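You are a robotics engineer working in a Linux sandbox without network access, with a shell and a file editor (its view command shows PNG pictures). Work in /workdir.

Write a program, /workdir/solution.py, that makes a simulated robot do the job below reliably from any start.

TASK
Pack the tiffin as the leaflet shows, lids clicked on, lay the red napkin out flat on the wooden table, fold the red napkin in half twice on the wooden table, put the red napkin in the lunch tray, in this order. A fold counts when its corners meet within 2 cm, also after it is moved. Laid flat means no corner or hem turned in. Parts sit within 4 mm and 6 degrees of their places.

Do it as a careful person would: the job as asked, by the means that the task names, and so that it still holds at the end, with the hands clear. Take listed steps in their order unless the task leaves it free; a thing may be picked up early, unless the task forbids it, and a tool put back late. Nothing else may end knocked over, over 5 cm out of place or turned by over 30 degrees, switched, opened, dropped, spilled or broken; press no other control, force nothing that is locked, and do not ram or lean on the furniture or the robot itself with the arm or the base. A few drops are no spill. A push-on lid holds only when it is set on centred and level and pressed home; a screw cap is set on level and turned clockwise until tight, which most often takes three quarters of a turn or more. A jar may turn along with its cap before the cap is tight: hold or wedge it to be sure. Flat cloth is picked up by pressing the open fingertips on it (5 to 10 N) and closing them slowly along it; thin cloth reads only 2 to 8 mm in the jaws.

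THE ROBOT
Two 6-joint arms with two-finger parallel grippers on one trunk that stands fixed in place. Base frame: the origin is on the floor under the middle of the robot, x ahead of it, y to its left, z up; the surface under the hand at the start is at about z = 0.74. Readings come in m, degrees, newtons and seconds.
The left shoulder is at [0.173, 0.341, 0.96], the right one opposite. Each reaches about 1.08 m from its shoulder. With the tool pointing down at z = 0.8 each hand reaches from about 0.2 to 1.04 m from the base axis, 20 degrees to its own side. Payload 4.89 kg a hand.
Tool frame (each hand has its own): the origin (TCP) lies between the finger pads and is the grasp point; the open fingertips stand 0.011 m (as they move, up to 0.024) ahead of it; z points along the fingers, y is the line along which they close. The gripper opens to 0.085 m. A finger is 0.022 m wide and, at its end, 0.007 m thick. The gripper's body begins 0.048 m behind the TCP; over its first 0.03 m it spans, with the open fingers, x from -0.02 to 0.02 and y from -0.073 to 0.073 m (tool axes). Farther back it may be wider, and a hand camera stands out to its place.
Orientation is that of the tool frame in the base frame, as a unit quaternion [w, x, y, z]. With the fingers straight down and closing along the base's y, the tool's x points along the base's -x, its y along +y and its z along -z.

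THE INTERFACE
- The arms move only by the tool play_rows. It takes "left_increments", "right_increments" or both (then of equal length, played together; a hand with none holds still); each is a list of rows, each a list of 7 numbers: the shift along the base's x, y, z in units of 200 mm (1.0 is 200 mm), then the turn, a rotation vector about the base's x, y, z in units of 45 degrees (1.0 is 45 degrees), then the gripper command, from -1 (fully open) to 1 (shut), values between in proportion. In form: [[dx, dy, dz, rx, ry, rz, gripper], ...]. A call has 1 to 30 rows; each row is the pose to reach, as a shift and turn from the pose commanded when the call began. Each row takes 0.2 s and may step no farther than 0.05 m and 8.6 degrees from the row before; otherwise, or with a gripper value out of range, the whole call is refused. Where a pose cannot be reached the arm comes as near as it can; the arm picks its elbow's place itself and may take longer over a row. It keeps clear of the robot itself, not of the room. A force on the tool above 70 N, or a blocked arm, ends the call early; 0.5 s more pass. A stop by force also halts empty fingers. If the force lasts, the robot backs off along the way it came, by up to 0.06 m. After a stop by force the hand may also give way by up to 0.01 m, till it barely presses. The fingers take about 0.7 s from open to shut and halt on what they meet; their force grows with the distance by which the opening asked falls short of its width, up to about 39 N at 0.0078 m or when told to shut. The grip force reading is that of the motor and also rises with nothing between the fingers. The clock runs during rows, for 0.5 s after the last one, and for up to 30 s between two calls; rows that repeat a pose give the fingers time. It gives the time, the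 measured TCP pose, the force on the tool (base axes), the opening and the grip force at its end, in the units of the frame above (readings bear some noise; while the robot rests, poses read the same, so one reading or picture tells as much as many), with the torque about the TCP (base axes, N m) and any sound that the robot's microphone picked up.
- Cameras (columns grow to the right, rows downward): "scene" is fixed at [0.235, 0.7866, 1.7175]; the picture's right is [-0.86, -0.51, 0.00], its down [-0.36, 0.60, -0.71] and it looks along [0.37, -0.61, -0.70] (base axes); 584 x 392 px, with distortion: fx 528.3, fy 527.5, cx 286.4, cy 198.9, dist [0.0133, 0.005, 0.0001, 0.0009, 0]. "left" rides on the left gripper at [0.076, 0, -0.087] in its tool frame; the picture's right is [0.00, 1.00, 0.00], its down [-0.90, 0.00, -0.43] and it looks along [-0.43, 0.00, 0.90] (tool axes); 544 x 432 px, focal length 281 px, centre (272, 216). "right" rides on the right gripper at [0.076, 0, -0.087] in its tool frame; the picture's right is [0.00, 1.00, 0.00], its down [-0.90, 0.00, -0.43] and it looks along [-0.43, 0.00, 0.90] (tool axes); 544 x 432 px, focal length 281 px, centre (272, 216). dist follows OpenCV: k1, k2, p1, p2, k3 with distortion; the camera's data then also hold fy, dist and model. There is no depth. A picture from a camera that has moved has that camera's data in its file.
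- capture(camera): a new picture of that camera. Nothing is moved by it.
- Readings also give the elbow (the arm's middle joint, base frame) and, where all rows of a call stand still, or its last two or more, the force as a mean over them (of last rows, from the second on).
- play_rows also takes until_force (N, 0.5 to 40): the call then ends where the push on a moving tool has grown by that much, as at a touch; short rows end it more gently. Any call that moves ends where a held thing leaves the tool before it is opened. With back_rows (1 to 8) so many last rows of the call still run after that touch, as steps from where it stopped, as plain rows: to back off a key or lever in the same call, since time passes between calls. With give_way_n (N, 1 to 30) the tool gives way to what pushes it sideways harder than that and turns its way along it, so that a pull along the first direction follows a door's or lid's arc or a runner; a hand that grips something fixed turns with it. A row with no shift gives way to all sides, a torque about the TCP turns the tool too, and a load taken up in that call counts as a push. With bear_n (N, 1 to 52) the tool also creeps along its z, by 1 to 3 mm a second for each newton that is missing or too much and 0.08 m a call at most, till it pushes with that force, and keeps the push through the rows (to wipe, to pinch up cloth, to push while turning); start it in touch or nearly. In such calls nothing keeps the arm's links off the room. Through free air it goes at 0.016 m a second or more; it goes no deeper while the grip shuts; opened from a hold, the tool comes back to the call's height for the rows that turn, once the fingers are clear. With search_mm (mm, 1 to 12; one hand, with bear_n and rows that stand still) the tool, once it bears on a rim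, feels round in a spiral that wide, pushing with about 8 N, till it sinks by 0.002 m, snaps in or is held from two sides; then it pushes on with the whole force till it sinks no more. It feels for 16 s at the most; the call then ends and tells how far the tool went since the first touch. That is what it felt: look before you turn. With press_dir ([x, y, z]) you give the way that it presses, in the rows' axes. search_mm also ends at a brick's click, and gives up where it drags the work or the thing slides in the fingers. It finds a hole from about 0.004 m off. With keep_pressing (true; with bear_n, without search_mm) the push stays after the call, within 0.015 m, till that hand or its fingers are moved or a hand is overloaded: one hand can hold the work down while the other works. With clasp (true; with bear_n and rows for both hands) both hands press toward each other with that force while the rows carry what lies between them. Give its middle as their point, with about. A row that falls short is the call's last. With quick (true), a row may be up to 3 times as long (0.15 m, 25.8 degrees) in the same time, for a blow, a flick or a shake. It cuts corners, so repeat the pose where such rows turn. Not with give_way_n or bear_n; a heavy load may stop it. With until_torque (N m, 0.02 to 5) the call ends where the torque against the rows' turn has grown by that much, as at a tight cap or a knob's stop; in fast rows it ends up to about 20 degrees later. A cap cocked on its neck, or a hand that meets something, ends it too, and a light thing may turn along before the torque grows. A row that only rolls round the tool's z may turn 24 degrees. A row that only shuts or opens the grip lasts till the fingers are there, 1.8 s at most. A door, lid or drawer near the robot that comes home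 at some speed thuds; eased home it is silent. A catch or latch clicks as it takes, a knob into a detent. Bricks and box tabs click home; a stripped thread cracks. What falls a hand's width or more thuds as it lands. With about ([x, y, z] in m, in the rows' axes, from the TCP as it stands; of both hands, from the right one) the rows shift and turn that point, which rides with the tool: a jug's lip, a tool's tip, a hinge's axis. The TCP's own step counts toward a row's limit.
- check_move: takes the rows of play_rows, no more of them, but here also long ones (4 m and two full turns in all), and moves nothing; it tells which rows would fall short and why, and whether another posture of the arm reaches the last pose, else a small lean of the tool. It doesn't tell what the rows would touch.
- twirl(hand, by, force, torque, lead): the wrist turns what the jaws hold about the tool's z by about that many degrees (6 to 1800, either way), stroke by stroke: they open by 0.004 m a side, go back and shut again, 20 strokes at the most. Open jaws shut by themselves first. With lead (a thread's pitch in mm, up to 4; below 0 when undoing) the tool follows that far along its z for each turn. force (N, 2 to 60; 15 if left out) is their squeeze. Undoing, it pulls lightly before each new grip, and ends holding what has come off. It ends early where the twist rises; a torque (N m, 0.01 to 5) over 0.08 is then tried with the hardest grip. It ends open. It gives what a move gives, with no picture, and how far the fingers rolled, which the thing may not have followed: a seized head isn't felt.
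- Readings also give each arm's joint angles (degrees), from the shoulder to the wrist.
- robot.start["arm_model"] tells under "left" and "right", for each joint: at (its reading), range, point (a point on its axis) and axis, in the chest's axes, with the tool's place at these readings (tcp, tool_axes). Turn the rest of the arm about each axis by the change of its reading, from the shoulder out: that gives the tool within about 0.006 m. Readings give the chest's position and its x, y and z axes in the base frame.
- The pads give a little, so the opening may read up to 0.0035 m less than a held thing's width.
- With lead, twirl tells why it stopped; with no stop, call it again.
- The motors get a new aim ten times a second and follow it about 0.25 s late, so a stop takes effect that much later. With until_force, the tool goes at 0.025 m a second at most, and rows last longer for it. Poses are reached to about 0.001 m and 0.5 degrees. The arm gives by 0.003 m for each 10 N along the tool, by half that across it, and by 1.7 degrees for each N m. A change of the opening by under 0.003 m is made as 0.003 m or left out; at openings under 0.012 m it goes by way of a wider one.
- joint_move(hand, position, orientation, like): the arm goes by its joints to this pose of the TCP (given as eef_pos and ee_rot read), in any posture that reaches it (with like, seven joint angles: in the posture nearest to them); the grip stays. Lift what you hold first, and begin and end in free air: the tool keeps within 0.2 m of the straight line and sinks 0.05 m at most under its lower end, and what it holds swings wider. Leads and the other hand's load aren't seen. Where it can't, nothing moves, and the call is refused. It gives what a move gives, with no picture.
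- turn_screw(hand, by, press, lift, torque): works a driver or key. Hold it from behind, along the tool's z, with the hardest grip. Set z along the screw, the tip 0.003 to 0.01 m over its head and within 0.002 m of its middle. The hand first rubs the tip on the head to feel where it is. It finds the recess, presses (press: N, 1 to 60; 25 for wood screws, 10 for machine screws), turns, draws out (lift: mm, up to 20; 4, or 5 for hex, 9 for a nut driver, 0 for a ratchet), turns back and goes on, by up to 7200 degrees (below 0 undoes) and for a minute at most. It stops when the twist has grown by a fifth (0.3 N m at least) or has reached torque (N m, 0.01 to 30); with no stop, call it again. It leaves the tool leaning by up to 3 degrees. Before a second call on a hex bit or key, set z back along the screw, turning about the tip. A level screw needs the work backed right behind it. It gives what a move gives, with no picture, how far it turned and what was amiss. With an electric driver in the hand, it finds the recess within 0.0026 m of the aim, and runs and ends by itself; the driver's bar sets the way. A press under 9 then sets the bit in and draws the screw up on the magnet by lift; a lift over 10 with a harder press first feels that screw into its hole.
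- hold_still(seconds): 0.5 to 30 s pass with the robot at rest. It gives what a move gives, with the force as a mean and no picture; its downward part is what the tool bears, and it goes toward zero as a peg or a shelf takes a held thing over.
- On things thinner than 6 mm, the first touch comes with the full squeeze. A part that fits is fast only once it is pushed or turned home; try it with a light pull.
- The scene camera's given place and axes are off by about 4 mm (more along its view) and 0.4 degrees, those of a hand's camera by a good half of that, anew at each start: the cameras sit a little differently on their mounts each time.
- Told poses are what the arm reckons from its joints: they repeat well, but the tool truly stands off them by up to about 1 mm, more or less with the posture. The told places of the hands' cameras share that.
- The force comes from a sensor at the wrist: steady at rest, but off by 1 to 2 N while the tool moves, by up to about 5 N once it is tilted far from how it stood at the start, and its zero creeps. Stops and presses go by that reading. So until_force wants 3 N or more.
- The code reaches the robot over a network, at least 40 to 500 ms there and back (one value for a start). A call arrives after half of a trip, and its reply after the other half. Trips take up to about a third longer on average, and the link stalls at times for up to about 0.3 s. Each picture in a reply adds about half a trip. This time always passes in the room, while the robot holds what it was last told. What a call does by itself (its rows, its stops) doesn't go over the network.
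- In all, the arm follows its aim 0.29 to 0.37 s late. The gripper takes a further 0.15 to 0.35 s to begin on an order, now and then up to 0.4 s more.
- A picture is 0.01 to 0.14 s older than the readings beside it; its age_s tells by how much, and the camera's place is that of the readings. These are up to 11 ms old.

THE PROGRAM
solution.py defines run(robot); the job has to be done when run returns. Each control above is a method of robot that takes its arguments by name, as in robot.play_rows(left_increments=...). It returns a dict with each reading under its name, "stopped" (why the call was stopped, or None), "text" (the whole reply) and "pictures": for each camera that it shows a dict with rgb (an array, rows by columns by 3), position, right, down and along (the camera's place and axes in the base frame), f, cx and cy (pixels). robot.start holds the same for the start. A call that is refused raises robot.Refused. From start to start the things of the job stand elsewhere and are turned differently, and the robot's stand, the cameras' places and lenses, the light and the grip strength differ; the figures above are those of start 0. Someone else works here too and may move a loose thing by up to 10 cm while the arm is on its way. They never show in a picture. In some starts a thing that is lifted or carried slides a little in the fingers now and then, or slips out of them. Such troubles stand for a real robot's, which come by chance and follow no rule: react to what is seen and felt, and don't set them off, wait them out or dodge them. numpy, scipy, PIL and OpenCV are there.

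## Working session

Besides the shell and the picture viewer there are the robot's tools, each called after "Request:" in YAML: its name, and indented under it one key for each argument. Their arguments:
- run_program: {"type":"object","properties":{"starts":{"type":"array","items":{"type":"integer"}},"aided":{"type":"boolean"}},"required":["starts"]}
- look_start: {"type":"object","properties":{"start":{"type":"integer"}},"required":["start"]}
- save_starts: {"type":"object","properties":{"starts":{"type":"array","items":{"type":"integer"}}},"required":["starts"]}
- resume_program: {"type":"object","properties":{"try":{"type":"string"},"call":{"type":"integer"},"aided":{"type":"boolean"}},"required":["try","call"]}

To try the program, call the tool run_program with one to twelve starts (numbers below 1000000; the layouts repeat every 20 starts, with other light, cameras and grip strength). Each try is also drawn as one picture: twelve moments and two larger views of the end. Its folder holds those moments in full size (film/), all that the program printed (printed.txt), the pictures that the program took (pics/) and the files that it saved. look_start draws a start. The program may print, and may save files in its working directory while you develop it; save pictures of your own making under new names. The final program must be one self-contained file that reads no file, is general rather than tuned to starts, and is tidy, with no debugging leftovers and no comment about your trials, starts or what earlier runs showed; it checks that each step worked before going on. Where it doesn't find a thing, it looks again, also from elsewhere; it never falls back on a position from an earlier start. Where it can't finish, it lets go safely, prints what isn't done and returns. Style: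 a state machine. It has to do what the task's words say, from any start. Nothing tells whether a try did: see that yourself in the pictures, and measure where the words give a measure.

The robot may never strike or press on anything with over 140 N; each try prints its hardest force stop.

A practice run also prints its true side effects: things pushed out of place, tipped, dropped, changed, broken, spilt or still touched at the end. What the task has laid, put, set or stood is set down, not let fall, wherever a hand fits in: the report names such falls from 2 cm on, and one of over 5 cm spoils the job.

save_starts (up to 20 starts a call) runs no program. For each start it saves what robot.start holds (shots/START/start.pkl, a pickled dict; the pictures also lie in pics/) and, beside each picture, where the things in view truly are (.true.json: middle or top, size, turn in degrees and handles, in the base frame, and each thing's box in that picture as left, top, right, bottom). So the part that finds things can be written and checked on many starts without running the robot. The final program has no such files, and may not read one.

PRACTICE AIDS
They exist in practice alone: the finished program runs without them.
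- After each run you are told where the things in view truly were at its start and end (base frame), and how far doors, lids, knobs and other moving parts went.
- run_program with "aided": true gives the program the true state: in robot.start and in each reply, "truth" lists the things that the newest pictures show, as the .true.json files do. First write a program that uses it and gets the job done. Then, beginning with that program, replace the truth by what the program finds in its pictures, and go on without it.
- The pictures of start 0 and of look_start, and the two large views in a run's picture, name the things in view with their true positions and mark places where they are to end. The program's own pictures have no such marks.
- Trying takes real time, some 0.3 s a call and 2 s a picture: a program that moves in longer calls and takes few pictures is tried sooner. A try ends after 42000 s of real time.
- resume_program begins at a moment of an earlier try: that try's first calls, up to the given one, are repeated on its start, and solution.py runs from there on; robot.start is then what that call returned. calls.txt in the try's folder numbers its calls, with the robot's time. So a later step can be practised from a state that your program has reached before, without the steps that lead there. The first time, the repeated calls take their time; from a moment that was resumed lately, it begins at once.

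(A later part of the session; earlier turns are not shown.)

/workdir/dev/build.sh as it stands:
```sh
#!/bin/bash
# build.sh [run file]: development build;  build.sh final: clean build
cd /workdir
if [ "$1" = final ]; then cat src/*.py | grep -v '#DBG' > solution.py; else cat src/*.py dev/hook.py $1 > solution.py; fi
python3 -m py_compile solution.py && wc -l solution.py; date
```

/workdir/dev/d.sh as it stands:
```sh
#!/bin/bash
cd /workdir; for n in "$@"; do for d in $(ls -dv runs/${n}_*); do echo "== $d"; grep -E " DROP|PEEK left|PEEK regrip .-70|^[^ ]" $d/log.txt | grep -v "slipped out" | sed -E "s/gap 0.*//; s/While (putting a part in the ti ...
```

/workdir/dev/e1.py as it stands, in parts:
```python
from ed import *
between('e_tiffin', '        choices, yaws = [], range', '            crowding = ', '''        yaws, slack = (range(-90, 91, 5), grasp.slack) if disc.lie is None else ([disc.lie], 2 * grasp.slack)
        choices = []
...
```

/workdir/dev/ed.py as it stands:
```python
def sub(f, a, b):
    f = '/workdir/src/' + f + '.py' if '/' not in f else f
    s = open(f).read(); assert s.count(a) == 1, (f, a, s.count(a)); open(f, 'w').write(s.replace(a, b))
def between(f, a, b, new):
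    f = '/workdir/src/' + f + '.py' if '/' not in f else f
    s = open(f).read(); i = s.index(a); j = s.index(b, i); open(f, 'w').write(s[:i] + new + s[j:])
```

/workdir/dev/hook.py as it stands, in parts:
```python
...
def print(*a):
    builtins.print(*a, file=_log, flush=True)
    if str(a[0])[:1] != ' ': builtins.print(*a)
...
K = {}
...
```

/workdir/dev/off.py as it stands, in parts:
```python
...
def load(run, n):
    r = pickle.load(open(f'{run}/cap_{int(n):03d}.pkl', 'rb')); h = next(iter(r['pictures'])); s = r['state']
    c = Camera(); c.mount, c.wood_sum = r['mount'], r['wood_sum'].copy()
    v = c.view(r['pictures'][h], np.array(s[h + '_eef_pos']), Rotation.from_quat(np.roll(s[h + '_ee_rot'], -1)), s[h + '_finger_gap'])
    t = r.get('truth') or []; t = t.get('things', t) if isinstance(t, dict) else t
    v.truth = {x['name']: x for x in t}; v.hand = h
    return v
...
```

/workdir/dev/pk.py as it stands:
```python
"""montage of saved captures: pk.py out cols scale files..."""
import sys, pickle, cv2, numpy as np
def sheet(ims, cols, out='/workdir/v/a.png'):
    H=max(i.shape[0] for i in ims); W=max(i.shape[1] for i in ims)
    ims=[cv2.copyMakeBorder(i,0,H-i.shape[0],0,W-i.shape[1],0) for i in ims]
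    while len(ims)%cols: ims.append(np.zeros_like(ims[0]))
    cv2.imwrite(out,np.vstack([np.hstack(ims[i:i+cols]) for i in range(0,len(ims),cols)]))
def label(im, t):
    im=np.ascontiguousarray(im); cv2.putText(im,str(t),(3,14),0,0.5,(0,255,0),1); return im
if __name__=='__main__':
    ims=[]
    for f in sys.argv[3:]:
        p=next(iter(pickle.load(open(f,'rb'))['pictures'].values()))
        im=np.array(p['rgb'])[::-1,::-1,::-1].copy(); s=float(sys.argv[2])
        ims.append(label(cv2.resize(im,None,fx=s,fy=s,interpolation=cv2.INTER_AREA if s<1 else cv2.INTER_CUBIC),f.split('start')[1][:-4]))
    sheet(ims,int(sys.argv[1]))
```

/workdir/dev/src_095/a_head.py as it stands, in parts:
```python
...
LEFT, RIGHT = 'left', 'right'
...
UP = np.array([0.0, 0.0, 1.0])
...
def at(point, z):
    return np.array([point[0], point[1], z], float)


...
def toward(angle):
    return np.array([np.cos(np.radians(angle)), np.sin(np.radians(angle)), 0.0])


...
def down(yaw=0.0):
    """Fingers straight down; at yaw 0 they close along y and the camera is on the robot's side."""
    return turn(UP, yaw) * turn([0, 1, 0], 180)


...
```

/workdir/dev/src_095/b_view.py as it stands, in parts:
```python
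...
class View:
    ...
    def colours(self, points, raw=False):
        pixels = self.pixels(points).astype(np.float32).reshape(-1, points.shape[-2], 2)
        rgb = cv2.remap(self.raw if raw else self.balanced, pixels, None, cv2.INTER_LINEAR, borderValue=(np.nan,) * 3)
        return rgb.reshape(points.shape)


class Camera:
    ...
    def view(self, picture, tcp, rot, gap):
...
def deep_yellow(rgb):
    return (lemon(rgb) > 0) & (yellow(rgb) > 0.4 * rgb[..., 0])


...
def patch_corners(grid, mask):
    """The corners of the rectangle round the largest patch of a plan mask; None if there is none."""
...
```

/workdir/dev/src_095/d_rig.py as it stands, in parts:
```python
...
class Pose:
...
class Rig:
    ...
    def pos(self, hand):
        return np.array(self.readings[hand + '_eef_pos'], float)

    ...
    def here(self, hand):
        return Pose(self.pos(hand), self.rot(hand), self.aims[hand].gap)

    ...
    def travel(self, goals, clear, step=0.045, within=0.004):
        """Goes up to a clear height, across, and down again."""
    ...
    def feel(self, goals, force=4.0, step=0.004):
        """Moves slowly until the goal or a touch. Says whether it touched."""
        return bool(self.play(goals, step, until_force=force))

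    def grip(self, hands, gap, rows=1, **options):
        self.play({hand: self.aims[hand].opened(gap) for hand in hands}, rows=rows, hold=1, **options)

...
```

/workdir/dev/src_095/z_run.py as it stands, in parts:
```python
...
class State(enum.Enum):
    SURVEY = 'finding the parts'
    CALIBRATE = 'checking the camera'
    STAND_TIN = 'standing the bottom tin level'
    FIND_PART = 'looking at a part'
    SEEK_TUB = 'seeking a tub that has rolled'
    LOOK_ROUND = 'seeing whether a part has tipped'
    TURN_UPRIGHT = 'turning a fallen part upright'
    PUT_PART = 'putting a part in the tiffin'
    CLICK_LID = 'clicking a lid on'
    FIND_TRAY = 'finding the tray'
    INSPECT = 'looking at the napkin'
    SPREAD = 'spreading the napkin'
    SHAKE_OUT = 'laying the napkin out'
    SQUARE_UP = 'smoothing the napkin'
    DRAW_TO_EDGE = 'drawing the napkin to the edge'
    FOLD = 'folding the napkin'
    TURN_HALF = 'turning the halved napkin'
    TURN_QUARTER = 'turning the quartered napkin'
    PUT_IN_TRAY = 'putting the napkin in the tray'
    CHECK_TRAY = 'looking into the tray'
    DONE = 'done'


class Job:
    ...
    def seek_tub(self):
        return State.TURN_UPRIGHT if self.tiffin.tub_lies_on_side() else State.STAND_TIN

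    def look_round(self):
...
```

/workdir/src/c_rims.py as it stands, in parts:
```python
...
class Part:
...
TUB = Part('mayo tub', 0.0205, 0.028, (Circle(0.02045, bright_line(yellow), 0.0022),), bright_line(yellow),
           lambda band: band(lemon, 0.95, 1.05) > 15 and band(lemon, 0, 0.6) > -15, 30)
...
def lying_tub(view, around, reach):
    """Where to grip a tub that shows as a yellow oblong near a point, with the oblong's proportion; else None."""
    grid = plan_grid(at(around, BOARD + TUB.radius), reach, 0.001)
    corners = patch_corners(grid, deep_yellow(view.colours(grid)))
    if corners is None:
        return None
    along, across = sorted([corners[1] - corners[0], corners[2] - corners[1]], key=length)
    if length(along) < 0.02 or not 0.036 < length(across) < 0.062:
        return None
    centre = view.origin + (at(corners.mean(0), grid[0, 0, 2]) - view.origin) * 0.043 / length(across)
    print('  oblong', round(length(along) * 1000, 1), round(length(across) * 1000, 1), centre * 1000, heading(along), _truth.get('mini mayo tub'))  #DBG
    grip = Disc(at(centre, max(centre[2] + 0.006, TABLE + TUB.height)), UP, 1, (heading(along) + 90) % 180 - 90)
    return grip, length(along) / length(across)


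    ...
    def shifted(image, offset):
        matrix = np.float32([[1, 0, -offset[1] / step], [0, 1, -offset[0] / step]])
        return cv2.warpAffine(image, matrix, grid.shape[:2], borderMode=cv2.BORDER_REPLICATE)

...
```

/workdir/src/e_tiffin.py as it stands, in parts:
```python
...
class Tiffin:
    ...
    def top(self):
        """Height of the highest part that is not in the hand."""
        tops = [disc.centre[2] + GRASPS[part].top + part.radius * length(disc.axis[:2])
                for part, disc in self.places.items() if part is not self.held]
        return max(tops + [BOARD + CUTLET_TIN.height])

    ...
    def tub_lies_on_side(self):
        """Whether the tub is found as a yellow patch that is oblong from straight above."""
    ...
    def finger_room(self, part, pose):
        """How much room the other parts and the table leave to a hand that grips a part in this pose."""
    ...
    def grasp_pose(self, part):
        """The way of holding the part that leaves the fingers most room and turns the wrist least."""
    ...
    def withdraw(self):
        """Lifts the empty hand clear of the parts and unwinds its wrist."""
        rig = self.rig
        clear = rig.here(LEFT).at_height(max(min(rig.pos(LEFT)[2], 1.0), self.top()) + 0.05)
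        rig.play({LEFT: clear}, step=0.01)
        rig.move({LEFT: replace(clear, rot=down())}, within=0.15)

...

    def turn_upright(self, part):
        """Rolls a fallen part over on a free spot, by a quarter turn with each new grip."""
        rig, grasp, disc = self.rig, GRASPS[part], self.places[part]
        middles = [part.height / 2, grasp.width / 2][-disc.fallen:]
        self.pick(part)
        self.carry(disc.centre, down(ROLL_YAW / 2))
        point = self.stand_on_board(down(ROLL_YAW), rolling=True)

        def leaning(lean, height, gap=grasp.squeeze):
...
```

Request:
run_program:
  starts: [0,2,4,7,14,18,19,1]
  aided: true

```text
start 0: the program ran to its end; ended at 468 s after 288 calls; force stops 0; side effects: none; picture: runs/100_start0/film.png
truly, at the start (base frame, m): bottom tiffin tin middle [0.676, 0.269, 0.771], turned -90.0 degrees; mini mayo tub middle [0.575, 0.343, 0.762], turned 104.0 degrees; cooling ring middle [0.681, 0.401, 0.758], turned -90.0 degrees; cutlet tin middle [0.814, 0.269, 0.773], turned -90.0 degrees; white tub lid middle [0.556, 0.26, 0.755], turned -48.0 degrees; tiffin lid middle [0.814, 0.399, 0.765], turned -90.0 degrees; red napkin middle [0.734, 0.007, 0.754], its own corners [[0.901, 0.091, 0.741], [0.894, -0.089, 0.744], [0.569, -0.078, 0.741], [0.573, 0.087, 0.742]], 40% lying open; wooden table top [0.892, 0.005, 0.74], turned -90.0 degrees; lunch tray top [0.665, -0.324, 0.744], turned -89.0 degrees; lunch tray middle [0.665, -0.324, 0.749], turned -89.0 degrees
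truly, at the end (base frame, m): bottom tiffin tin middle [0.676, 0.268, 0.771], turned -90.0 degrees; mini mayo tub middle [0.677, 0.267, 0.766], turned -153.0 degrees; cooling ring middle [0.681, 0.401, 0.758], turned -90.0 degrees; cutlet tin middle [0.814, 0.269, 0.773], turned -90.0 degrees; white tub lid middle [0.556, 0.26, 0.755], turned -49.0 degrees; tiffin lid middle [0.814, 0.399, 0.765], turned -90.0 degrees; red napkin middle [0.734, 0.007, 0.754], its own corners [[0.901, 0.091, 0.741], [0.894, -0.089, 0.744], [0.569, -0.078, 0.741], [0.573, 0.087, 0.742]], 40% lying open; lunch tray top [0.665, -0.324, 0.744], turned -89.0 degrees; tiffin board middle [0.706, 0.333, 0.744], turned -90.0 degrees; lunch tray middle [0.665, -0.324, 0.749], turned -89.0 degrees; tiffin leaflet middle [1.081, 0.125, 0.873], turned -90.0 degrees
While putting a part in the tiffin: the mayo tub slipped out of the fingers
While looking at a part: the mayo tub is not to be seen
While putting a part in the tiffin: the mayo tub slipped out of the fingers
While putting a part in the tiffin: the mayo tub slipped out of the fingers
While putting a part in the tiffin: the mayo tub slipped out of the fingers
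REACHED

start 2: the program ran to its end; ended at 678 s after 400 calls; force stops 0; side effects: none; picture: runs/100_start2/film.png
truly, at the start (base frame, m): bottom tiffin tin middle [0.626, 0.169, 0.771], turned -90.0 degrees; mini mayo tub middle [0.539, 0.349, 0.762], turned -172.0 degrees; cooling ring middle [0.631, 0.301, 0.758], turned -90.0 degrees; cutlet tin middle [0.764, 0.169, 0.773], turned -90.0 degrees; white tub lid middle [0.492, 0.264, 0.755], turned -20.0 degrees; tiffin lid middle [0.764, 0.299, 0.765], turned -90.0 degrees; red napkin middle [0.684, -0.093, 0.754], its own corners [[0.851, -0.009, 0.741], [0.844, -0.188, 0.744], [0.519, -0.178, 0.741], [0.523, -0.013, 0.742]], 40% lying open; lunch tray top [0.641, -0.423, 0.744], turned -90.0 degrees; tiffin board middle [0.656, 0.233, 0.744], turned -90.0 degrees; lunch tray middle [0.641, -0.423, 0.749], turned -90.0 degrees
truly, at the end (base frame, m): bottom tiffin tin middle [0.626, 0.169, 0.771], turned -90.0 degrees; mini mayo tub middle [0.562, 0.219, 0.77], turned 139.0 degrees; cooling ring middle [0.613, 0.276, 0.758], turned -90.0 degrees; cutlet tin middle [0.764, 0.169, 0.773], turned -90.0 degrees; white tub lid middle [0.492, 0.264, 0.755], turned -20.0 degrees; tiffin lid middle [0.764, 0.299, 0.765], turned -90.0 degrees; red napkin middle [0.684, -0.093, 0.754], its own corners [[0.851, -0.009, 0.741], [0.844, -0.188, 0.744], [0.519, -0.178, 0.741], [0.523, -0.013, 0.742]], 40% lying open; lunch tray top [0.641, -0.423, 0.744], turned -90.0 degrees; tiffin board middle [0.656, 0.233, 0.744], turned -90.0 degrees; lunch tray middle [0.641, -0.423, 0.749], turned -90.0 degrees; tiffin leaflet middle [1.031, 0.025, 0.873], turned -90.0 degrees
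While putting a part in the tiffin: the mayo tub slipped out of the fingers
While putting a part in the tiffin: the mayo tub slipped out of the fingers
While looking at a part: the mayo tub is not to be seen
While turning a fallen part upright: the mayo tub is not between the fingers
While looking at a part: the mayo tub is not to be seen
While turning a fallen part upright: the mayo tub is not between the fingers
While looking at a part: the mayo tub is not to be seen
While turning a fallen part upright: the mayo tub is not between the fingers
While looking at a part: the mayo tub is not to be seen
While turning a fallen part upright: the mayo tub is not between the fingers
While looking at a part: the mayo tub is not to be seen
While turning a fallen part upright: the mayo tub is not between the fingers
While looking at a part: the mayo tub is not to be seen
While turning a fallen part upright: the mayo tub is not between the fingers
While looking at a part: the mayo tub is not to be seen
STOPPED TURN_UPRIGHT

start 4: the program ran to its end; ended at 521 s after 282 calls; force stops 0; side effects: none; picture: runs/100_start4/film.png
truly, at the start (base frame, m): bottom tiffin tin middle [0.724, 0.168, 0.771], turned -91.0 degrees; mini mayo tub middle [0.609, 0.326, 0.762], turned 130.0 degrees; cooling ring middle [0.732, 0.3, 0.758], turned -91.0 degrees; cutlet tin middle [0.862, 0.166, 0.773], turned -91.0 degrees; white tub lid middle [0.597, 0.097, 0.751], turned -172.0 degrees; tiffin lid middle [0.864, 0.296, 0.765], turned -91.0 degrees; red napkin middle [0.784, -0.093, 0.754], its own corners [[0.951, -0.009, 0.741], [0.944, -0.189, 0.744], [0.619, -0.178, 0.741], [0.623, -0.013, 0.742]], 40% lying open; wooden table top [0.942, -0.095, 0.74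], turned -90.0 degrees; lunch tray top [0.741, -0.423, 0.744], turned -90.0 degrees; tiffin board middle [0.755, 0.232, 0.744], turned -91.0 degrees
truly, at the end (base frame, m): bottom tiffin tin middle [0.725, 0.168, 0.771], turned -92.0 degrees; mini mayo tub middle [0.725, 0.167, 0.766], turned 116.0 degrees; cooling ring middle [0.732, 0.3, 0.758], turned -91.0 degrees; cutlet tin middle [0.862, 0.166, 0.773], turned -91.0 degrees; white tub lid middle [0.597, 0.097, 0.751], turned -172.0 degrees; tiffin lid middle [0.864, 0.296, 0.765], turned -91.0 degrees; red napkin middle [0.784, -0.093, 0.754], its own corners [[0.951, -0.009, 0.741], [0.944, -0.189, 0.744], [0.619, -0.178, 0.741], [0.623, -0.013, 0.742]], 40% lying open; lunch tray top [0.741, -0.423, 0.744], turned -90.0 degrees; tiffin board middle [0.755, 0.232, 0.744], turned -91.0 degrees; lunch tray middle [0.741, -0.423, 0.749], turned -90.0 degrees; tiffin leaflet middle [1.131, 0.025, 0.873], turned -90.0 degrees
While putting a part in the tiffin: the mayo tub slipped out of the fingers
While putting a part in the tiffin: the mayo tub slipped out of the fingers
While turning a fallen part upright: the jaws did not close on the mayo tub
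While putting a part in the tiffin: the mayo tub slipped out of the fingers
While putting a part in the tiffin: the mayo tub slipped out of the fingers
REACHED

start 7: the program ran to its end; ended at 702 s after 469 calls; force stops 0; side effects: none; picture: runs/100_start7/film.png
truly, at the start (base frame, m): bottom tiffin tin middle [0.623, 0.177, 0.771], turned -90.0 degrees; mini mayo tub middle [0.519, 0.22, 0.762], turned -166.0 degrees; cooling ring middle [0.628, 0.309, 0.758], turned -90.0 degrees; cutlet tin middle [0.761, 0.177, 0.773], turned -90.0 degrees; white tub lid middle [0.524, 0.099, 0.751], turned 71.0 degrees; tiffin lid middle [0.761, 0.307, 0.765], turned -90.0 degrees; red napkin middle [0.684, -0.093, 0.754], its own corners [[0.851, -0.009, 0.741], [0.844, -0.188, 0.744], [0.519, -0.178, 0.741], [0.523, -0.013, 0.742]], 40% lying open; wooden table top [0.843, -0.095, 0.74], turned -90.0 degrees; lunch tray top [0.619, -0.427, 0.744], turned -92.0 degrees; tiffin board middle [0.653, 0.241, 0.744], turned -90.0 degrees; lunch tray middle [0.619, -0.427, 0.749], turned -92.0 degrees
truly, at the end (base frame, m): bottom tiffin tin middle [0.624, 0.176, 0.771], turned -90.0 degrees; mini mayo tub middle [0.538, 0.264, 0.77], turned -145.0 degrees; cooling ring middle [0.628, 0.309, 0.758], turned -90.0 degrees; cutlet tin middle [0.761, 0.177, 0.773], turned -90.0 degrees; white tub lid middle [0.524, 0.099, 0.751], turned 71.0 degrees; tiffin lid middle [0.761, 0.307, 0.765], turned -90.0 degrees; red napkin middle [0.684, -0.093, 0.754], its own corners [[0.851, -0.009, 0.741], [0.844, -0.188, 0.744], [0.519, -0.178, 0.741], [0.523, -0.013, 0.742]], 40% lying open; wooden table top [0.843, -0.095, 0.74], turned -90.0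 degrees; lunch tray top [0.619, -0.427, 0.744], turned -92.0 degrees; lunch tray middle [0.619, -0.427, 0.749], turned -92.0 degrees
While putting a part in the tiffin: the mayo tub slipped out of the fingers
While putting a part in the tiffin: the mayo tub slipped out of the fingers
While putting a part in the tiffin: the mayo tub slipped out of the fingers
While putting a part in the tiffin: the mayo tub slipped out of the fingers
While looking at a part: the mayo tub is not to be seen
While looking at a part: the mayo tub is not to be seen
While looking at a part: the mayo tub is not to be seen
While looking at a part: the mayo tub is not to be seen
While looking at a part: the mayo tub is not to be seen
STOPPED STAND_TIN

start 14: the program ran to its end; ended at 417 s after 228 calls; force stops 0; side effects: none; picture: runs/100_start14/film.png
truly, at the start (base frame, m): bottom tiffin tin middle [0.676, 0.269, 0.771], turned -90.0 degrees; mini mayo tub middle [0.549, 0.452, 0.762], turned -115.0 degrees; cooling ring middle [0.681, 0.401, 0.758], turned -90.0 degrees; cutlet tin middle [0.814, 0.269, 0.773], turned -90.0 degrees; white tub lid middle [0.582, 0.325, 0.755], turned 83.0 degrees; tiffin lid middle [0.814, 0.399, 0.765], turned -90.0 degrees; red napkin middle [0.734, 0.007, 0.754], its own corners [[0.901, 0.091, 0.741], [0.894, -0.089, 0.744], [0.569, -0.078, 0.741], [0.573, 0.087, 0.742]], 40% lying open; wooden table top [0.892, 0.005, 0.74], turned -90.0 degrees; lunch tray top [0.691, -0.323, 0.744], turned -90.0 degrees; tiffin board middle [0.706, 0.333, 0.744], turned -90.0 degrees; lunch tray middle [0.691, -0.323, 0.749], turned -90.0 degrees
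truly, at the end (base frame, m): bottom tiffin tin middle [0.677, 0.268, 0.771], turned -90.0 degrees; mini mayo tub middle [0.676, 0.268, 0.766], turned 95.0 degrees; cooling ring middle [0.681, 0.401, 0.758], turned -90.0 degrees; cutlet tin middle [0.814, 0.269, 0.773], turned -90.0 degrees; white tub lid middle [0.579, 0.323, 0.755], turned 83.0 degrees; tiffin lid middle [0.814, 0.399, 0.765], turned -90.0 degrees; red napkin middle [0.734, 0.007, 0.754], its own corners [[0.901, 0.091, 0.741], [0.894, -0.089, 0.744], [0.569, -0.078, 0.741], [0.573, 0.087, 0.742]], 40% lying open; wooden table top [0.892, 0.005, 0.74], turned -90.0 degrees; lunch tray top [0.691, -0.323, 0.744], turned -90.0 degrees; tiffin board middle [0.706, 0.333, 0.744], turned -90.0 degrees; lunch tray middle [0.691, -0.323, 0.749], turned -90.0 degrees; tiffin leaflet middle [1.081, 0.125, 0.873], turned -90.0 degrees
While putting a part in the tiffin: the mayo tub slipped out of the fingers
While putting a part in the tiffin: the mayo tub slipped out of the fingers
While putting a part in the tiffin: the mayo tub slipped out of the fingers
While putting a part in the tiffin: the mayo tub slipped out of the fingers
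REACHED

start 18: the program ran to its end; ended at 108 s after 63 calls; force stops 0; side effects: none; picture: runs/100_start18/film.png
truly, at the start (base frame, m): bottom tiffin tin middle [0.625, 0.214, 0.771], turned -91.0 degrees; mini mayo tub middle [0.501, 0.302, 0.762], turned 57.0 degrees; cooling ring middle [0.632, 0.346, 0.758], turned -91.0 degrees; cutlet tin middle [0.763, 0.212, 0.773], turned -91.0 degrees; white tub lid middle [0.488, 0.162, 0.752], turned -99.0 degrees; tiffin lid middle [0.765, 0.342, 0.765], turned -91.0 degrees; red napkin middle [0.684, -0.043, 0.754], its own corners [[0.851, 0.041, 0.741], [0.844, -0.139, 0.744], [0.519, -0.128, 0.741], [0.523, 0.037, 0.742]], 40% lying open; wooden table top [0.842, -0.045, 0.74], turned -90.0 degrees; lunch tray top [0.641, -0.373, 0.744], turned -90.0 degrees; tiffin board middle [0.656, 0.277, 0.744], turned -91.0 degrees; lunch tray middle [0.641, -0.373, 0.749], turned -90.0 degrees
truly, at the end (base frame, m): bottom tiffin tin middle [0.625, 0.214, 0.771], turned -91.0 degrees; mini mayo tub middle [0.626, 0.214, 0.766], turned 56.0 degrees; cooling ring middle [0.632, 0.346, 0.758], turned -91.0 degrees; cutlet tin middle [0.763, 0.212, 0.773], turned -91.0 degrees; white tub lid middle [0.488, 0.162, 0.752], turned -99.0 degrees; tiffin lid middle [0.765, 0.342, 0.765], turned -91.0 degrees; red napkin middle [0.684, -0.043, 0.754], its own corners [[0.851, 0.041, 0.741], [0.844, -0.139, 0.744], [0.519, -0.128, 0.741], [0.523, 0.037, 0.742]], 40% lying open; wooden table top [0.842, -0.045, 0.74], turned -90.0 degrees; lunch tray top [0.641, -0.373, 0.744], turned -90.0 degrees; tiffin board middle [0.656, 0.277, 0.744], turned -91.0 degrees; lunch tray middle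 [0.641, -0.373, 0.749], turned -90.0 degrees; tiffin leaflet middle [1.031, 0.075, 0.873], turned -90.0 degrees
While putting a part in the tiffin: the mayo tub slipped out of the fingers
REACHED

start 19: the program ran to its end; ended at 461 s after 212 calls; force stops 0; side effects: none; picture: runs/100_start19/film.png
truly, at the start (base frame, m): bottom tiffin tin middle [0.576, 0.169, 0.771], turned -90.0 degrees; mini mayo tub middle [0.449, 0.321, 0.762], turned 167.0 degrees; cooling ring middle [0.581, 0.301, 0.758], turned -90.0 degrees; cutlet tin middle [0.714, 0.169, 0.773], turned -90.0 degrees; white tub lid middle [0.444, 0.11, 0.752], turned -18.0 degrees; tiffin lid middle [0.714, 0.299, 0.765], turned -90.0 degrees; red napkin middle [0.634, -0.093, 0.754], its own corners [[0.801, -0.009, 0.741], [0.794, -0.188, 0.744], [0.469, -0.178, 0.741], [0.473, -0.013, 0.742]], 40% lying open; wooden table top [0.793, -0.095, 0.74], turned -90.0 degrees; lunch tray top [0.591, -0.423, 0.744], turned -90.0 degrees; tiffin board middle [0.606, 0.233, 0.744], turned -90.0 degrees; lunch tray middle [0.591, -0.423, 0.749], turned -90.0 degrees
truly, at the end (base frame, m): bottom tiffin tin middle [0.576, 0.169, 0.771], turned -90.0 degrees; mini mayo tub middle [0.576, 0.169, 0.766], turned -176.0 degrees; cooling ring middle [0.581, 0.301, 0.758], turned -90.0 degrees; cutlet tin middle [0.714, 0.169, 0.773], turned -90.0 degrees; white tub lid middle [0.444, 0.11, 0.752], turned -18.0 degrees; tiffin lid middle [0.714, 0.299, 0.765], turned -90.0 degrees; red napkin middle [0.634, -0.093, 0.754], its own corners [[0.801, -0.009, 0.741], [0.794, -0.188, 0.744], [0.469, -0.178, 0.741], [0.473, -0.013, 0.742]], 40% lying open; wooden table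 top [0.793, -0.095, 0.74], turned -90.0 degrees; lunch tray top [0.591, -0.423, 0.744], turned -90.0 degrees; tiffin board middle [0.606, 0.233, 0.744], turned -90.0 degrees; lunch tray middle [0.591, -0.423, 0.749], turned -90.0 degrees; tiffin leaflet middle [0.981, 0.025, 0.873], turned -90.0 degrees
While putting a part in the tiffin: the mayo tub slipped out of the fingers
While putting a part in the tiffin: the mayo tub slipped out of the fingers
While putting a part in the tiffin: the mayo tub slipped out of the fingers
While putting a part in the tiffin: the mayo tub slipped out of the fingers
While putting a part in the tiffin: the mayo tub slipped out of the fingers
REACHED

start 1: the program ran to its end; ended at 121 s after 63 calls; force stops 0; side effects: none; picture: runs/100_start1/film.png
truly, at the start (base frame, m): bottom tiffin tin middle [0.576, 0.119, 0.771], turned -90.0 degrees; mini mayo tub middle [0.446, 0.218, 0.762], turned -34.0 degrees; cooling ring middle [0.581, 0.251, 0.758], turned -90.0 degrees; cutlet tin middle [0.714, 0.119, 0.773], turned -90.0 degrees; white tub lid middle [0.471, 0.113, 0.755], turned 20.0 degrees; tiffin lid middle [0.714, 0.249, 0.765], turned -90.0 degrees; red napkin middle [0.634, -0.143, 0.754], its own corners [[0.801, -0.059, 0.741], [0.794, -0.238, 0.744], [0.469, -0.228, 0.741], [0.473, -0.063, 0.742]], 40% lying open; wooden table top [0.793, -0.145, 0.74], turned -90.0 degrees; lunch tray top [0.591, -0.473, 0.744], turned -90.0 degrees; tiffin board middle [0.606, 0.183, 0.744], turned -90.0 degrees; lunch tray middle [0.591, -0.473, 0.749], turned -90.0 degrees; tiffin leaflet middle [0.981, -0.025, 0.873], turned -90.0 degrees
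truly, at the end (base frame, m): bottom tiffin tin middle [0.576, 0.119, 0.771], turned -90.0 degrees; mini mayo tub middle [0.577, 0.119, 0.766], turned -33.0 degrees; cooling ring middle [0.581, 0.251, 0.758], turned -90.0 degrees; cutlet tin middle [0.714, 0.119, 0.773], turned -90.0 degrees; white tub lid middle [0.471, 0.113, 0.755], turned 20.0 degrees; tiffin lid middle [0.714, 0.249, 0.765], turned -90.0 degrees; red napkin middle [0.634, -0.143, 0.754], its own corners [[0.801, -0.059, 0.741], [0.794, -0.238, 0.744], [0.469, -0.228, 0.741], [0.473, -0.063, 0.742]], 40% lying open; wooden table top [0.793, -0.145, 0.74], turned -90.0 degrees; lunch tray top [0.591, -0.473, 0.744], turned -90.0 degrees; tiffin board middle [0.606, 0.183, 0.744], turned -90.0 degrees; lunch tray middle [0.591, -0.473, 0.749], turned -90.0 degrees; tiffin leaflet middle [0.981, -0.025, 0.873], turned -90.0 degrees
While putting a part in the tiffin: the mayo tub slipped out of the fingers
REACHED
```

```bash
cd /workdir && dev/d.sh 100; dev/build.sh dev/fall.py
```

```text
== runs/100_start0
 DROP 2/6 [-61. 48. 22.] 90 call 30;: the is not to be seen; PEEK left 0) ; DROP 6/9 [-1. -0. 18.] 180 call 114; PEEK left 0) ; DROP 6/9 [22. -9. 28.] 180 call 169; PEEK left 0) ; DROP 7/9 [-14. -12. 28.] 180 call 224; PEEK left 0) ;REACHED;
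== runs/100_start1
 DROP 5/7 [-12. 14. 28.] 0 call 30;REACHED;
== runs/100_start2
 DROP 5/9 [-52. 85. 14.] 180 call 30; PEEK left 0) ; DROP 4/9 [-63. 49. 22.] 90 call 85;: the is not to be seen;While turning a fallen part upright: the is not between the fingers;: the is not to be seen;While turning a fallen part upright: the is not between the fingers;: the is not to be seen;While turning a fallen part upright: the is not between the fingers;: the is not to be seen;While turning a fallen part upright: the is not between the fingers;: the is not to be seen;While turning a fallen part upright: the is not between the fingers;: the is not to be seen;While turning a fallen part upright: the is not between the fingers;: the is not to be seen;STOPPED TURN_UPRIGHT;
== runs/100_start4
 DROP 6/9 [ 9. -15. 28.] 180 call 30; PEEK left 0) ; DROP 4/8 [-62. 79. 14.] 180 call 85;While turning a fallen part upright: the jaws did not close on the mayo tub; PEEK left 0) ; DROP 4/8 [-68. 83. 14.] 180 call 161; PEEK left 0) ; DROP 6/8 [ 13. -18. 28.] 180 call 218; PEEK left 0) ;REACHED;
== runs/100_start7
 DROP 0/5 [-75. 38. 14.] 0 call 30; DROP 3/5 [-0. -0. 18.] 180 call 50; PEEK left 0) ; DROP 5/8 [-0. -1. 18.] 180 call 105; PEEK left 0) ; DROP 4/8 [-86. 88. 22.] 90 call 160;: the is not to be seen;: the is not to be seen;: the is not to be seen;: the is not to be seen;: the is not to be seen;STOPPED STAND_TIN;
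== runs/100_start14
 DROP 6/9 [ 3. -24. 28.] 180 call 30; PEEK left 0) ; DROP 4/9 [-41. 62. 14.] 0 call 85; DROP 0/4 [ 9. -16. 28.] 180 call 109; PEEK left 0) ; DROP 5/9 [-56. 83. 14.] 180 call 164; PEEK left 0) ;REACHED;
== runs/100_start18
 DROP 5/7 [-14. 14. 28.] 0 call 30;REACHED;
== runs/100_start19
 DROP 2/7 [-50. 64. 14.] 0 call 32; DROP 0/5 [-48. 57. 14.] 0 call 56; DROP 2/4 [-0. 0. 18.] 180 call 76; PEEK left 0) ; DROP 6/8 [-10. 12. 28.] 0 call 131; PEEK left 0) ;REACHED;
2110 solution.py
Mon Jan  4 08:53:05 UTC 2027
```

```bash
cd /workdir && sed -n '/DROP 4\/8 \[-86/,$p' runs/100_start7/log.txt | grep -B1 oblong | cut -c1-120 | head -16; sed -n '/DROP 4\/9/,$p' runs/100_start2/log.txt | grep -B14 "not between" | cut -c1-200 | head -34
```

```text
(no output)
```

```bash
cd /workdir && grep -B1 oblong runs/100_start7/log.txt | cut -c1-100 | grep -v "^--" | head -16; grep -B14 "not between" runs/100_start2/log.txt | cut -c1-200 | head -32
```

```text
  pic 68 left
  oblong 40.2 41.0 [541.4 256.3 750.5] -53.13018305906567 {'name': 'mini mayo tub', 'centre': [0.538
  pic 70 left
  oblong 30.2 44.4 [535.7 261.9 780.1] -53.13032286493562 {'name': 'mini mayo tub', 'centre': [0.538
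  pic 97 left
  oblong 40.0 41.0 [540.8 256.8 750.6] -58.39248655673306 {'name': 'mini mayo tub', 'centre': [0.538
  pic 99 left
  oblong 30.3 44.1 [536.2 262.7 777.4] -54.46229276748698 {'name': 'mini mayo tub', 'centre': [0.538
  pic 127 left
  oblong 39.9 40.8 [541.4 255.3 748.3] -56.30950558717872 {'name': 'mini mayo tub', 'centre': [0.538
  pic 129 left
  oblong 30.2 44.1 [535.9 262.6 777.4] -54.46239773424088 {'name': 'mini mayo tub', 'centre': [0.538
  pic 156 left
  oblong 40.2 40.5 [542.  254.3 745.6] -56.309991355023534 {'name': 'mini mayo tub', 'centre': [0.53
  pic 158 left
  oblong 30.2 44.4 [535.6 261.9 780.1] -53.129853571683334 {'name': 'mini mayo tub', 'centre': [0.53
      t=202.6 l p=[0.5806, 0.2219, 0.9305] e=[-0.2  0.3  0.4] F=[-0.1, -0.3, -0.1] g=0.0852/0.0    
 STATE SEEK_TUB 0 202.6 call 120
      t=204.3 l p=[0.5199, 0.2701, 1.1004] e=[-0.1  0.1  0.4] F=[0.0, 0.1, 0.1] g=0.0852/0.0    
  pic 42 left
  oblong 31.5 44.9 [558.9 221.1 786.2] 49.398434503159606 {'name': 'mini mayo tub', 'centre': [0.562, 0.219, 0.77], 'size': [0.044, 0.044, 0.028], 'yaw': 139.0, 'tilt': 90, 'foot_top_z': [0.742, 0.798
      t=206.5 l p=[0.6347, 0.2214, 0.8684] e=[-0.2  0.3  0.3] F=[-0.5, -1.2, 0.5] g=0.0852/0.1    
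  pic 43 left
  oblong 31.8 43.3 [562.5 219.2 769.6] 48.36642499662771 {'name': 'mini mayo tub', 'centre': [0.562, 0.219, 0.77], 'size': [0.044, 0.044, 0.028], 'yaw': 139.0, 'tilt': 90, 'foot_top_z': [0.742, 0.798]
      t=207.6 l p=[0.6387, 0.2192, 0.8683] e=[0.2 0.  0.2] F=[-0.3, -0.5, 0.1] g=0.0852/0.0    
  pic 44 left
  oblong 31.8 43.3 [562.1 219.3 769.7] 48.81413545723917 {'name': 'mini mayo tub', 'centre': [0.562, 0.219, 0.77], 'size': [0.044, 0.044, 0.028], 'yaw': 139.0, 'tilt': 90, 'foot_top_z': [0.742, 0.798]
 STATE TURN_UPRIGHT 0 207.6 call 126
      t=209.7 l p=[0.5513, 0.2074, 0.8365] e=[-0.2  0.1 -0.1] F=[0.4, -0.8, 0.0] g=0.0524/0.1    
      t=211.7 l p=[0.5515, 0.2069, 0.8135] e=[-0.  -0.4 26.9] F=[-0.2, 0.2, 0.8] g=0.0524/0.1 {'until_force': 4.0}   row 7 (left hand): the force on the tool changed by as much as was asked;  
While turning a fallen part upright: the mayo tub is not between the fingers
--
      t=278.1 l p=[0.5886, 0.2268, 0.9221] e=[0.5 0.4 0.5] F=[-0.4, -0.8, 0.0] g=0.0852/0.0    
 STATE SEEK_TUB 0 278.1 call 166
      t=279.9 l p=[0.5203, 0.2706, 1.1] e=[0.3 0.6 0. ] F=[-0.5, -0.5, -0.3] g=0.0852/0.0    
  pic 62 left
  oblong 31.2 44.6 [559.7 220.9 783.1] 50.19451288540289 {'name': 'mini mayo tub', 'centre': [0.562, 0.219, 0.77], 'size': [0.044, 0.044, 0.028], 'yaw': 139.0, 'tilt': 90, 'foot_top_z': [0.742, 0.798]
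      t=282.9 l p=[0.6355, 0.2217, 0.8683] e=[-0.2  0.8  0.2] F=[-0.1, -0.5, 0.1] g=0.0852/0.1    
  pic 63 left
  oblong 31.7 43.4 [562.2 219.4 770.1] 48.81394309478808 {'name': 'mini mayo tub', 'centre': [0.562, 0.219, 0.77], 'size': [0.044, 0.044, 0.028], 'yaw': 139.0, 'tilt': 90, 'foot_top_z': [0.742, 0.798]
      t=284.0 l p=[0.6378, 0.2198, 0.8682] e=[-0.4  0.4  0.1] F=[-0.5, -0.1, -0.3] g=0.0852/0.0    
  pic 64 left
  oblong 31.7 43.5 [562.3 219.5 770.4] 49.763556313294266 {'name': 'mini mayo tub', 'centre': [0.562, 0.219, 0.77], 'size': [0.044, 0.044, 0.028], 'yaw': 139.0, 'tilt': 90, 'foot_top_z': [0.742, 0.798
 STATE TURN_UPRIGHT 0 284.0 call 172
      t=286.1 l p=[0.5519, 0.2084, 0.8374] e=[-0.   1.1  0.1] F=[0.0, -0.6, -0.4] g=0.0524/0.0    
      t=288.2 l p=[0.552, 0.208, 0.8139] e=[ 0.1  0.7 26.6] F=[-0.1, -0.2, 1.2] g=0.0524/0.2 {'until_force': 4.0}   row 8 (left hand): the force on the tool changed by as much as was asked;  
While turning a fallen part upright: the mayo tub is not between the fingers
--
```

```bash
cd /workdir/dev && python3 - <<'EOF'
import pickle, cv2
from pk import *
L=lambda r,k: label(cv2.resize(pickle.load(open(f'/workdir/runs/{r}/cap_{k:03d}.pkl','rb'))['pictures']['left']['rgb'][:,:,::-1],None,fx=.75,fy=.75),f'{r} {k}')
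sheet([L('100_start7',69),L('100_start7',71),L('100_start2',44)], 3)
EOF
```

```text
(no output)
```

View /workdir/v/a.png

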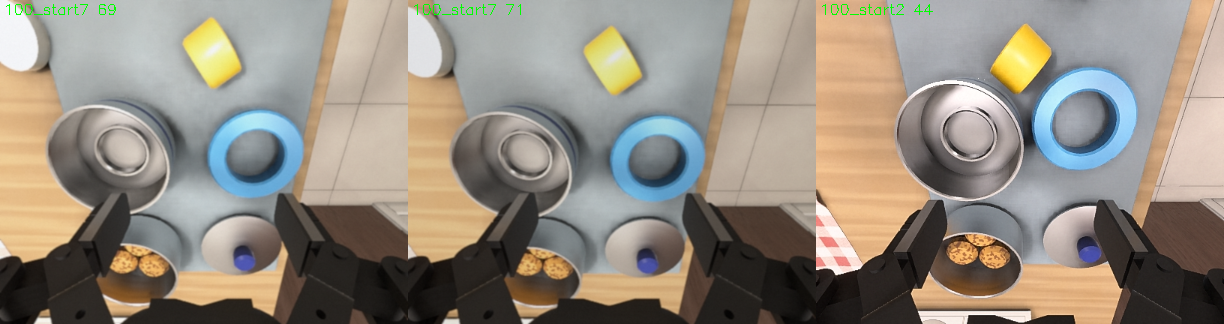

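```bash
cd /workdir/dev && python3 - <<'EOF'
from ed import *
sub('c_rims', "patch_corners(grid, deep_yellow(view.colours(grid)))", "patch_corners(grid, ndimage.binary_closing(deep_yellow(view.colours(grid)), np.ones((15, 15))))")
sub('e_tiffin', '''    def turn_upright(self, part):''', '''    def hemmed_in(self, part):
        """Whether the fingers have failed to get round a part that lies close to another."""
        return self.doubted is not None and self.finger_room(part, self.grasp_pose(part)) < 0.002

    def pull_tub_clear(self):
        """Takes the lying tub by its ends and shifts it to where the fingers fit round it."""
        rig, disc, round_it = self.rig, self.places[TUB], self.grasp_pose(TUB)
        shifts = [0.02 * toward(way) for way in range(0, 360, 30)]
        shift = max(shifts, key=lambda shift: self.finger_room(TUB, round_it.shifted(shift)))
        pose = Pose(at(disc.centre, round_it.pos[2]), down(disc.lie % 180 - 90), TUB.height + 0.014)
        self.doubted = None
        rig.travel({LEFT: pose.shifted(0.05 * UP)}, self.top() + 0.04)
        rig.feel({LEFT: pose})
        rig.grip([LEFT], TUB.height - 0.004, rows=3)
        rig.feel({LEFT: rig.here(LEFT).shifted(shift + 0.001 * UP)})
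        rig.grip([LEFT], pose.gap, rows=3)
        self.withdraw()

    def turn_upright(self, part):''')
sub('z_run', '''        return State.TURN_UPRIGHT if self.tiffin.tub_lies_on_side() else State.STAND_TIN
''', '''        if not self.tiffin.tub_lies_on_side():
            return State.STAND_TIN
        return State.PULL_CLEAR if self.tiffin.hemmed_in(TUB) else State.TURN_UPRIGHT

    def pull_clear(self):
        self.tiffin.pull_tub_clear()
        return State.FIND_PART
''')
sub('z_run', '''    LOOK_ROUND =''', '''    PULL_CLEAR = 'pulling a rolled tub clear'
    LOOK_ROUND =''')
EOF
cat > y.py <<'EOF'

def setup(i):
    K.update(peek2=1, seed=1, limit=dict(FIND_TRAY=0, TURN_UPRIGHT=4, STAND_TIN=4), until=1)
EOF
cd ..; dev/build.sh dev/y.py; sed -n '84,90p' runs/100_start2/calls.txt | cut -c1-150;  sed -n '159,166p' runs/100_start7/calls.txt | cut -c1-150; grep -A6 "DROP mayo tub 4/9" runs/100_start2/log.txt | grep STATE;  grep -A7 "DROP mayo tub 4/8" runs/100_start7/log.txt | grep STATE
```

```text
2091 solution.py
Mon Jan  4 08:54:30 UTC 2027
84 139.4 s capture
85 139.6 s capture
86 140.6 s play_rows
87 142.6 s play_rows
88 143.5 s play_rows
89 145.4 s play_rows
90 145.5 s capture
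159 271.1 s capture
160 271.2 s capture
161 272.2 s play_rows
162 274.1 s play_rows
163 275.1 s play_rows
164 276.5 s play_rows
165 276.5 s capture
166 279.8 s play_rows
 STATE STAND_TIN 0 143.5 call 88
 STATE STAND_TIN 0 275.1 call 163
```

Request:
resume_program:
  try: "100_start2"
  call: 88
  aided: true

```text
start 2: the program ran to its end; ended at 458 s after 184 calls; force stops 0; side effects: none; picture: runs/101_start2/film.png
truly, at the start (base frame, m): bottom tiffin tin middle [0.626, 0.169, 0.771], turned -90.0 degrees; mini mayo tub middle [0.539, 0.349, 0.762], turned -172.0 degrees; cooling ring middle [0.631, 0.301, 0.758], turned -90.0 degrees; cutlet tin middle [0.764, 0.169, 0.773], turned -90.0 degrees; white tub lid middle [0.492, 0.264, 0.755], turned -20.0 degrees; tiffin lid middle [0.764, 0.299, 0.765], turned -90.0 degrees; red napkin middle [0.684, -0.093, 0.754], its own corners [[0.851, -0.009, 0.741], [0.844, -0.188, 0.744], [0.519, -0.178, 0.741], [0.523, -0.013, 0.742]], 40% lying open; lunch tray top [0.641, -0.423, 0.744], turned -90.0 degrees; tiffin board middle [0.656, 0.233, 0.744], turned -90.0 degrees; lunch tray middle [0.641, -0.423, 0.749], turned -90.0 degrees
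truly, at the end (base frame, m): bottom tiffin tin middle [0.626, 0.169, 0.771], turned -90.0 degrees; mini mayo tub middle [0.627, 0.169, 0.766], turned -173.0 degrees; cooling ring middle [0.613, 0.276, 0.758], turned -90.0 degrees; cutlet tin middle [0.764, 0.169, 0.773], turned -90.0 degrees; white tub lid middle [0.492, 0.264, 0.755], turned -20.0 degrees; tiffin lid middle [0.764, 0.299, 0.765], turned -90.0 degrees; red napkin middle [0.684, -0.093, 0.754], its own corners [[0.851, -0.009, 0.741], [0.844, -0.188, 0.744], [0.519, -0.178, 0.741], [0.523, -0.013, 0.742]], 40% lying open; lunch tray top [0.641, -0.423, 0.744], turned -90.0 degrees; tiffin board middle [0.656, 0.233, 0.744], turned -90.0 degrees; lunch tray middle [0.641, -0.423, 0.749], turned -90.0 degrees; tiffin leaflet middle [1.031, 0.025, 0.873], turned -90.0 degrees
While looking at a part: the mayo tub is not to be seen
While turning a fallen part upright: the mayo tub is not between the fingers
While looking at a part: the mayo tub is not to be seen
While looking at a part: the mayo tub is not to be seen
REACHED
```

Request:
resume_program:
  try: "100_start7"
  call: 163
  aided: true

```text
start 7: the program ran to its end; ended at 445 s after 101 calls; force stops 0; side effects: none; picture: runs/102_start7/film.png
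truly, at the start (base frame, m): bottom tiffin tin middle [0.623, 0.177, 0.771], turned -90.0 degrees; mini mayo tub middle [0.519, 0.22, 0.762], turned -166.0 degrees; cooling ring middle [0.628, 0.309, 0.758], turned -90.0 degrees; cutlet tin middle [0.761, 0.177, 0.773], turned -90.0 degrees; white tub lid middle [0.524, 0.099, 0.751], turned 71.0 degrees; tiffin lid middle [0.761, 0.307, 0.765], turned -90.0 degrees; red napkin middle [0.684, -0.093, 0.754], its own corners [[0.851, -0.009, 0.741], [0.844, -0.188, 0.744], [0.519, -0.178, 0.741], [0.523, -0.013, 0.742]], 40% lying open; wooden table top [0.843, -0.095, 0.74], turned -90.0 degrees; lunch tray top [0.619, -0.427, 0.744], turned -92.0 degrees; tiffin board middle [0.653, 0.241, 0.744], turned -90.0 degrees; lunch tray middle [0.619, -0.427, 0.749], turned -92.0 degrees
truly, at the end (base frame, m): bottom tiffin tin middle [0.624, 0.176, 0.771], turned -90.0 degrees; mini mayo tub middle [0.624, 0.176, 0.766], turned 5.0 degrees; cooling ring middle [0.628, 0.309, 0.758], turned -90.0 degrees; cutlet tin middle [0.761, 0.177, 0.773], turned -90.0 degrees; white tub lid middle [0.524, 0.099, 0.751], turned 71.0 degrees; tiffin lid middle [0.761, 0.307, 0.765], turned -90.0 degrees; red napkin middle [0.684, -0.093, 0.754], its own corners [[0.851, -0.009, 0.741], [0.844, -0.188, 0.744], [0.519, -0.178, 0.741], [0.523, -0.013, 0.742]], 40% lying open; wooden table top [0.843, -0.095, 0.74], turned -90.0 degrees; lunch tray top [0.619, -0.427, 0.744], turned -92.0 degrees; tiffin board middle [0.653, 0.241, 0.744], turned -90.0 degrees; lunch tray middle [0.619, -0.427, 0.749], turned -92.0 degrees; tiffin leaflet middle [1.031, 0.025, 0.873], turned -90.0 degrees
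While looking at a part: the mayo tub is not to be seen
REACHED
```

```bash
cd /workdir && python3 - <<'EOF'
import pickle, glob
last=None
for f in sorted(glob.glob('runs/100_start2/cap_*.pkl'))[:45]:
    t=pickle.load(open(f,'rb'))['truth']; t=t.get('things',t) if isinstance(t,dict) else t
    r=[x['centre'] for x in t if x['name']=='cooling ring']
    if r and r!=last: print(f,r); last=r
EOF
grep -nE "pic (9|1[0-9]|2[0-9]) |STATE|DROP" runs/100_start2/log.txt | head -40 | tr '\n' ';' | cut -c1-1200; dev/build.sh dev/fall.py
```

```text
runs/100_start2/cap_001.pkl [[0.631, 0.301, 0.758]]
runs/100_start2/cap_025.pkl [[0.613, 0.276, 0.758]]
2: STATE SURVEY 0 0.0 call 0;8: STATE CALIBRATE 0 9.4 call 5;16: STATE STAND_TIN 0 18.6 call 11;22: STATE FIND_PART 0 24.8 call 15;26:  pic 9 left;28: STATE PUT_PART 0 31.9 call 19;31:  pic 10 left;38:  pic 11 left;39: DROP mayo tub 5/9 [-52.  85.  14.] 180 call 30;44: STATE STAND_TIN 0 51.9 call 33;46:  pic 12 left;48:  pic 13 left;50: STATE FIND_PART 0 56.9 call 37;52:  pic 14 left;54:  pic 15 left;56:  pic 16 left;58:  pic 17 left;60: STATE TURN_UPRIGHT 0 68.1 call 45;71:  pic 18 left;72: PEEK regrip [20, -70] ([0.542, 0.313, 0.762], 180) gap 0.0432 pic 18 call 56 [6.9, 27.8, 0.0, 116.7, 136.7, 108.7, 113.2];76:  pic 19 left;77: PEEK rolled ([0.54, 0.317, 0.77], 90) gap 0.0432 pic 19 call 60 [-35.3, 34.7, 0.0, 130.4, 122.1, 28.3, 43.6];81:  pic 20 left;82: PEEK regrip [20, -70] ([0.541, 0.318, 0.77], 90) gap 0.0432 pic 20 call 64 [6.8, 26.8, 0.0, 116.6, 135.8, 108.6, 113.0];86:  pic 21 left;87: PEEK rolled ([0.541, 0.318, 0.762], 0) gap 0.0432 pic 21 call 68 [-35.3, 35.4, 0.0, 130.0, 121.5, 28.2, 42.5];91:  pic 22 left;92: PEEK left ([0.541, 0.318, 0.762], 0) gap 0.0524 pic 22 call 72 [-10.3, 10.0, 0.0, 125.3, 135.3, 90.1, 94.5];93: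 STATE FIND_PART 0 117.6 call 72;95:  pic 23 le
2135 solution.py
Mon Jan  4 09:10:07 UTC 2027
```

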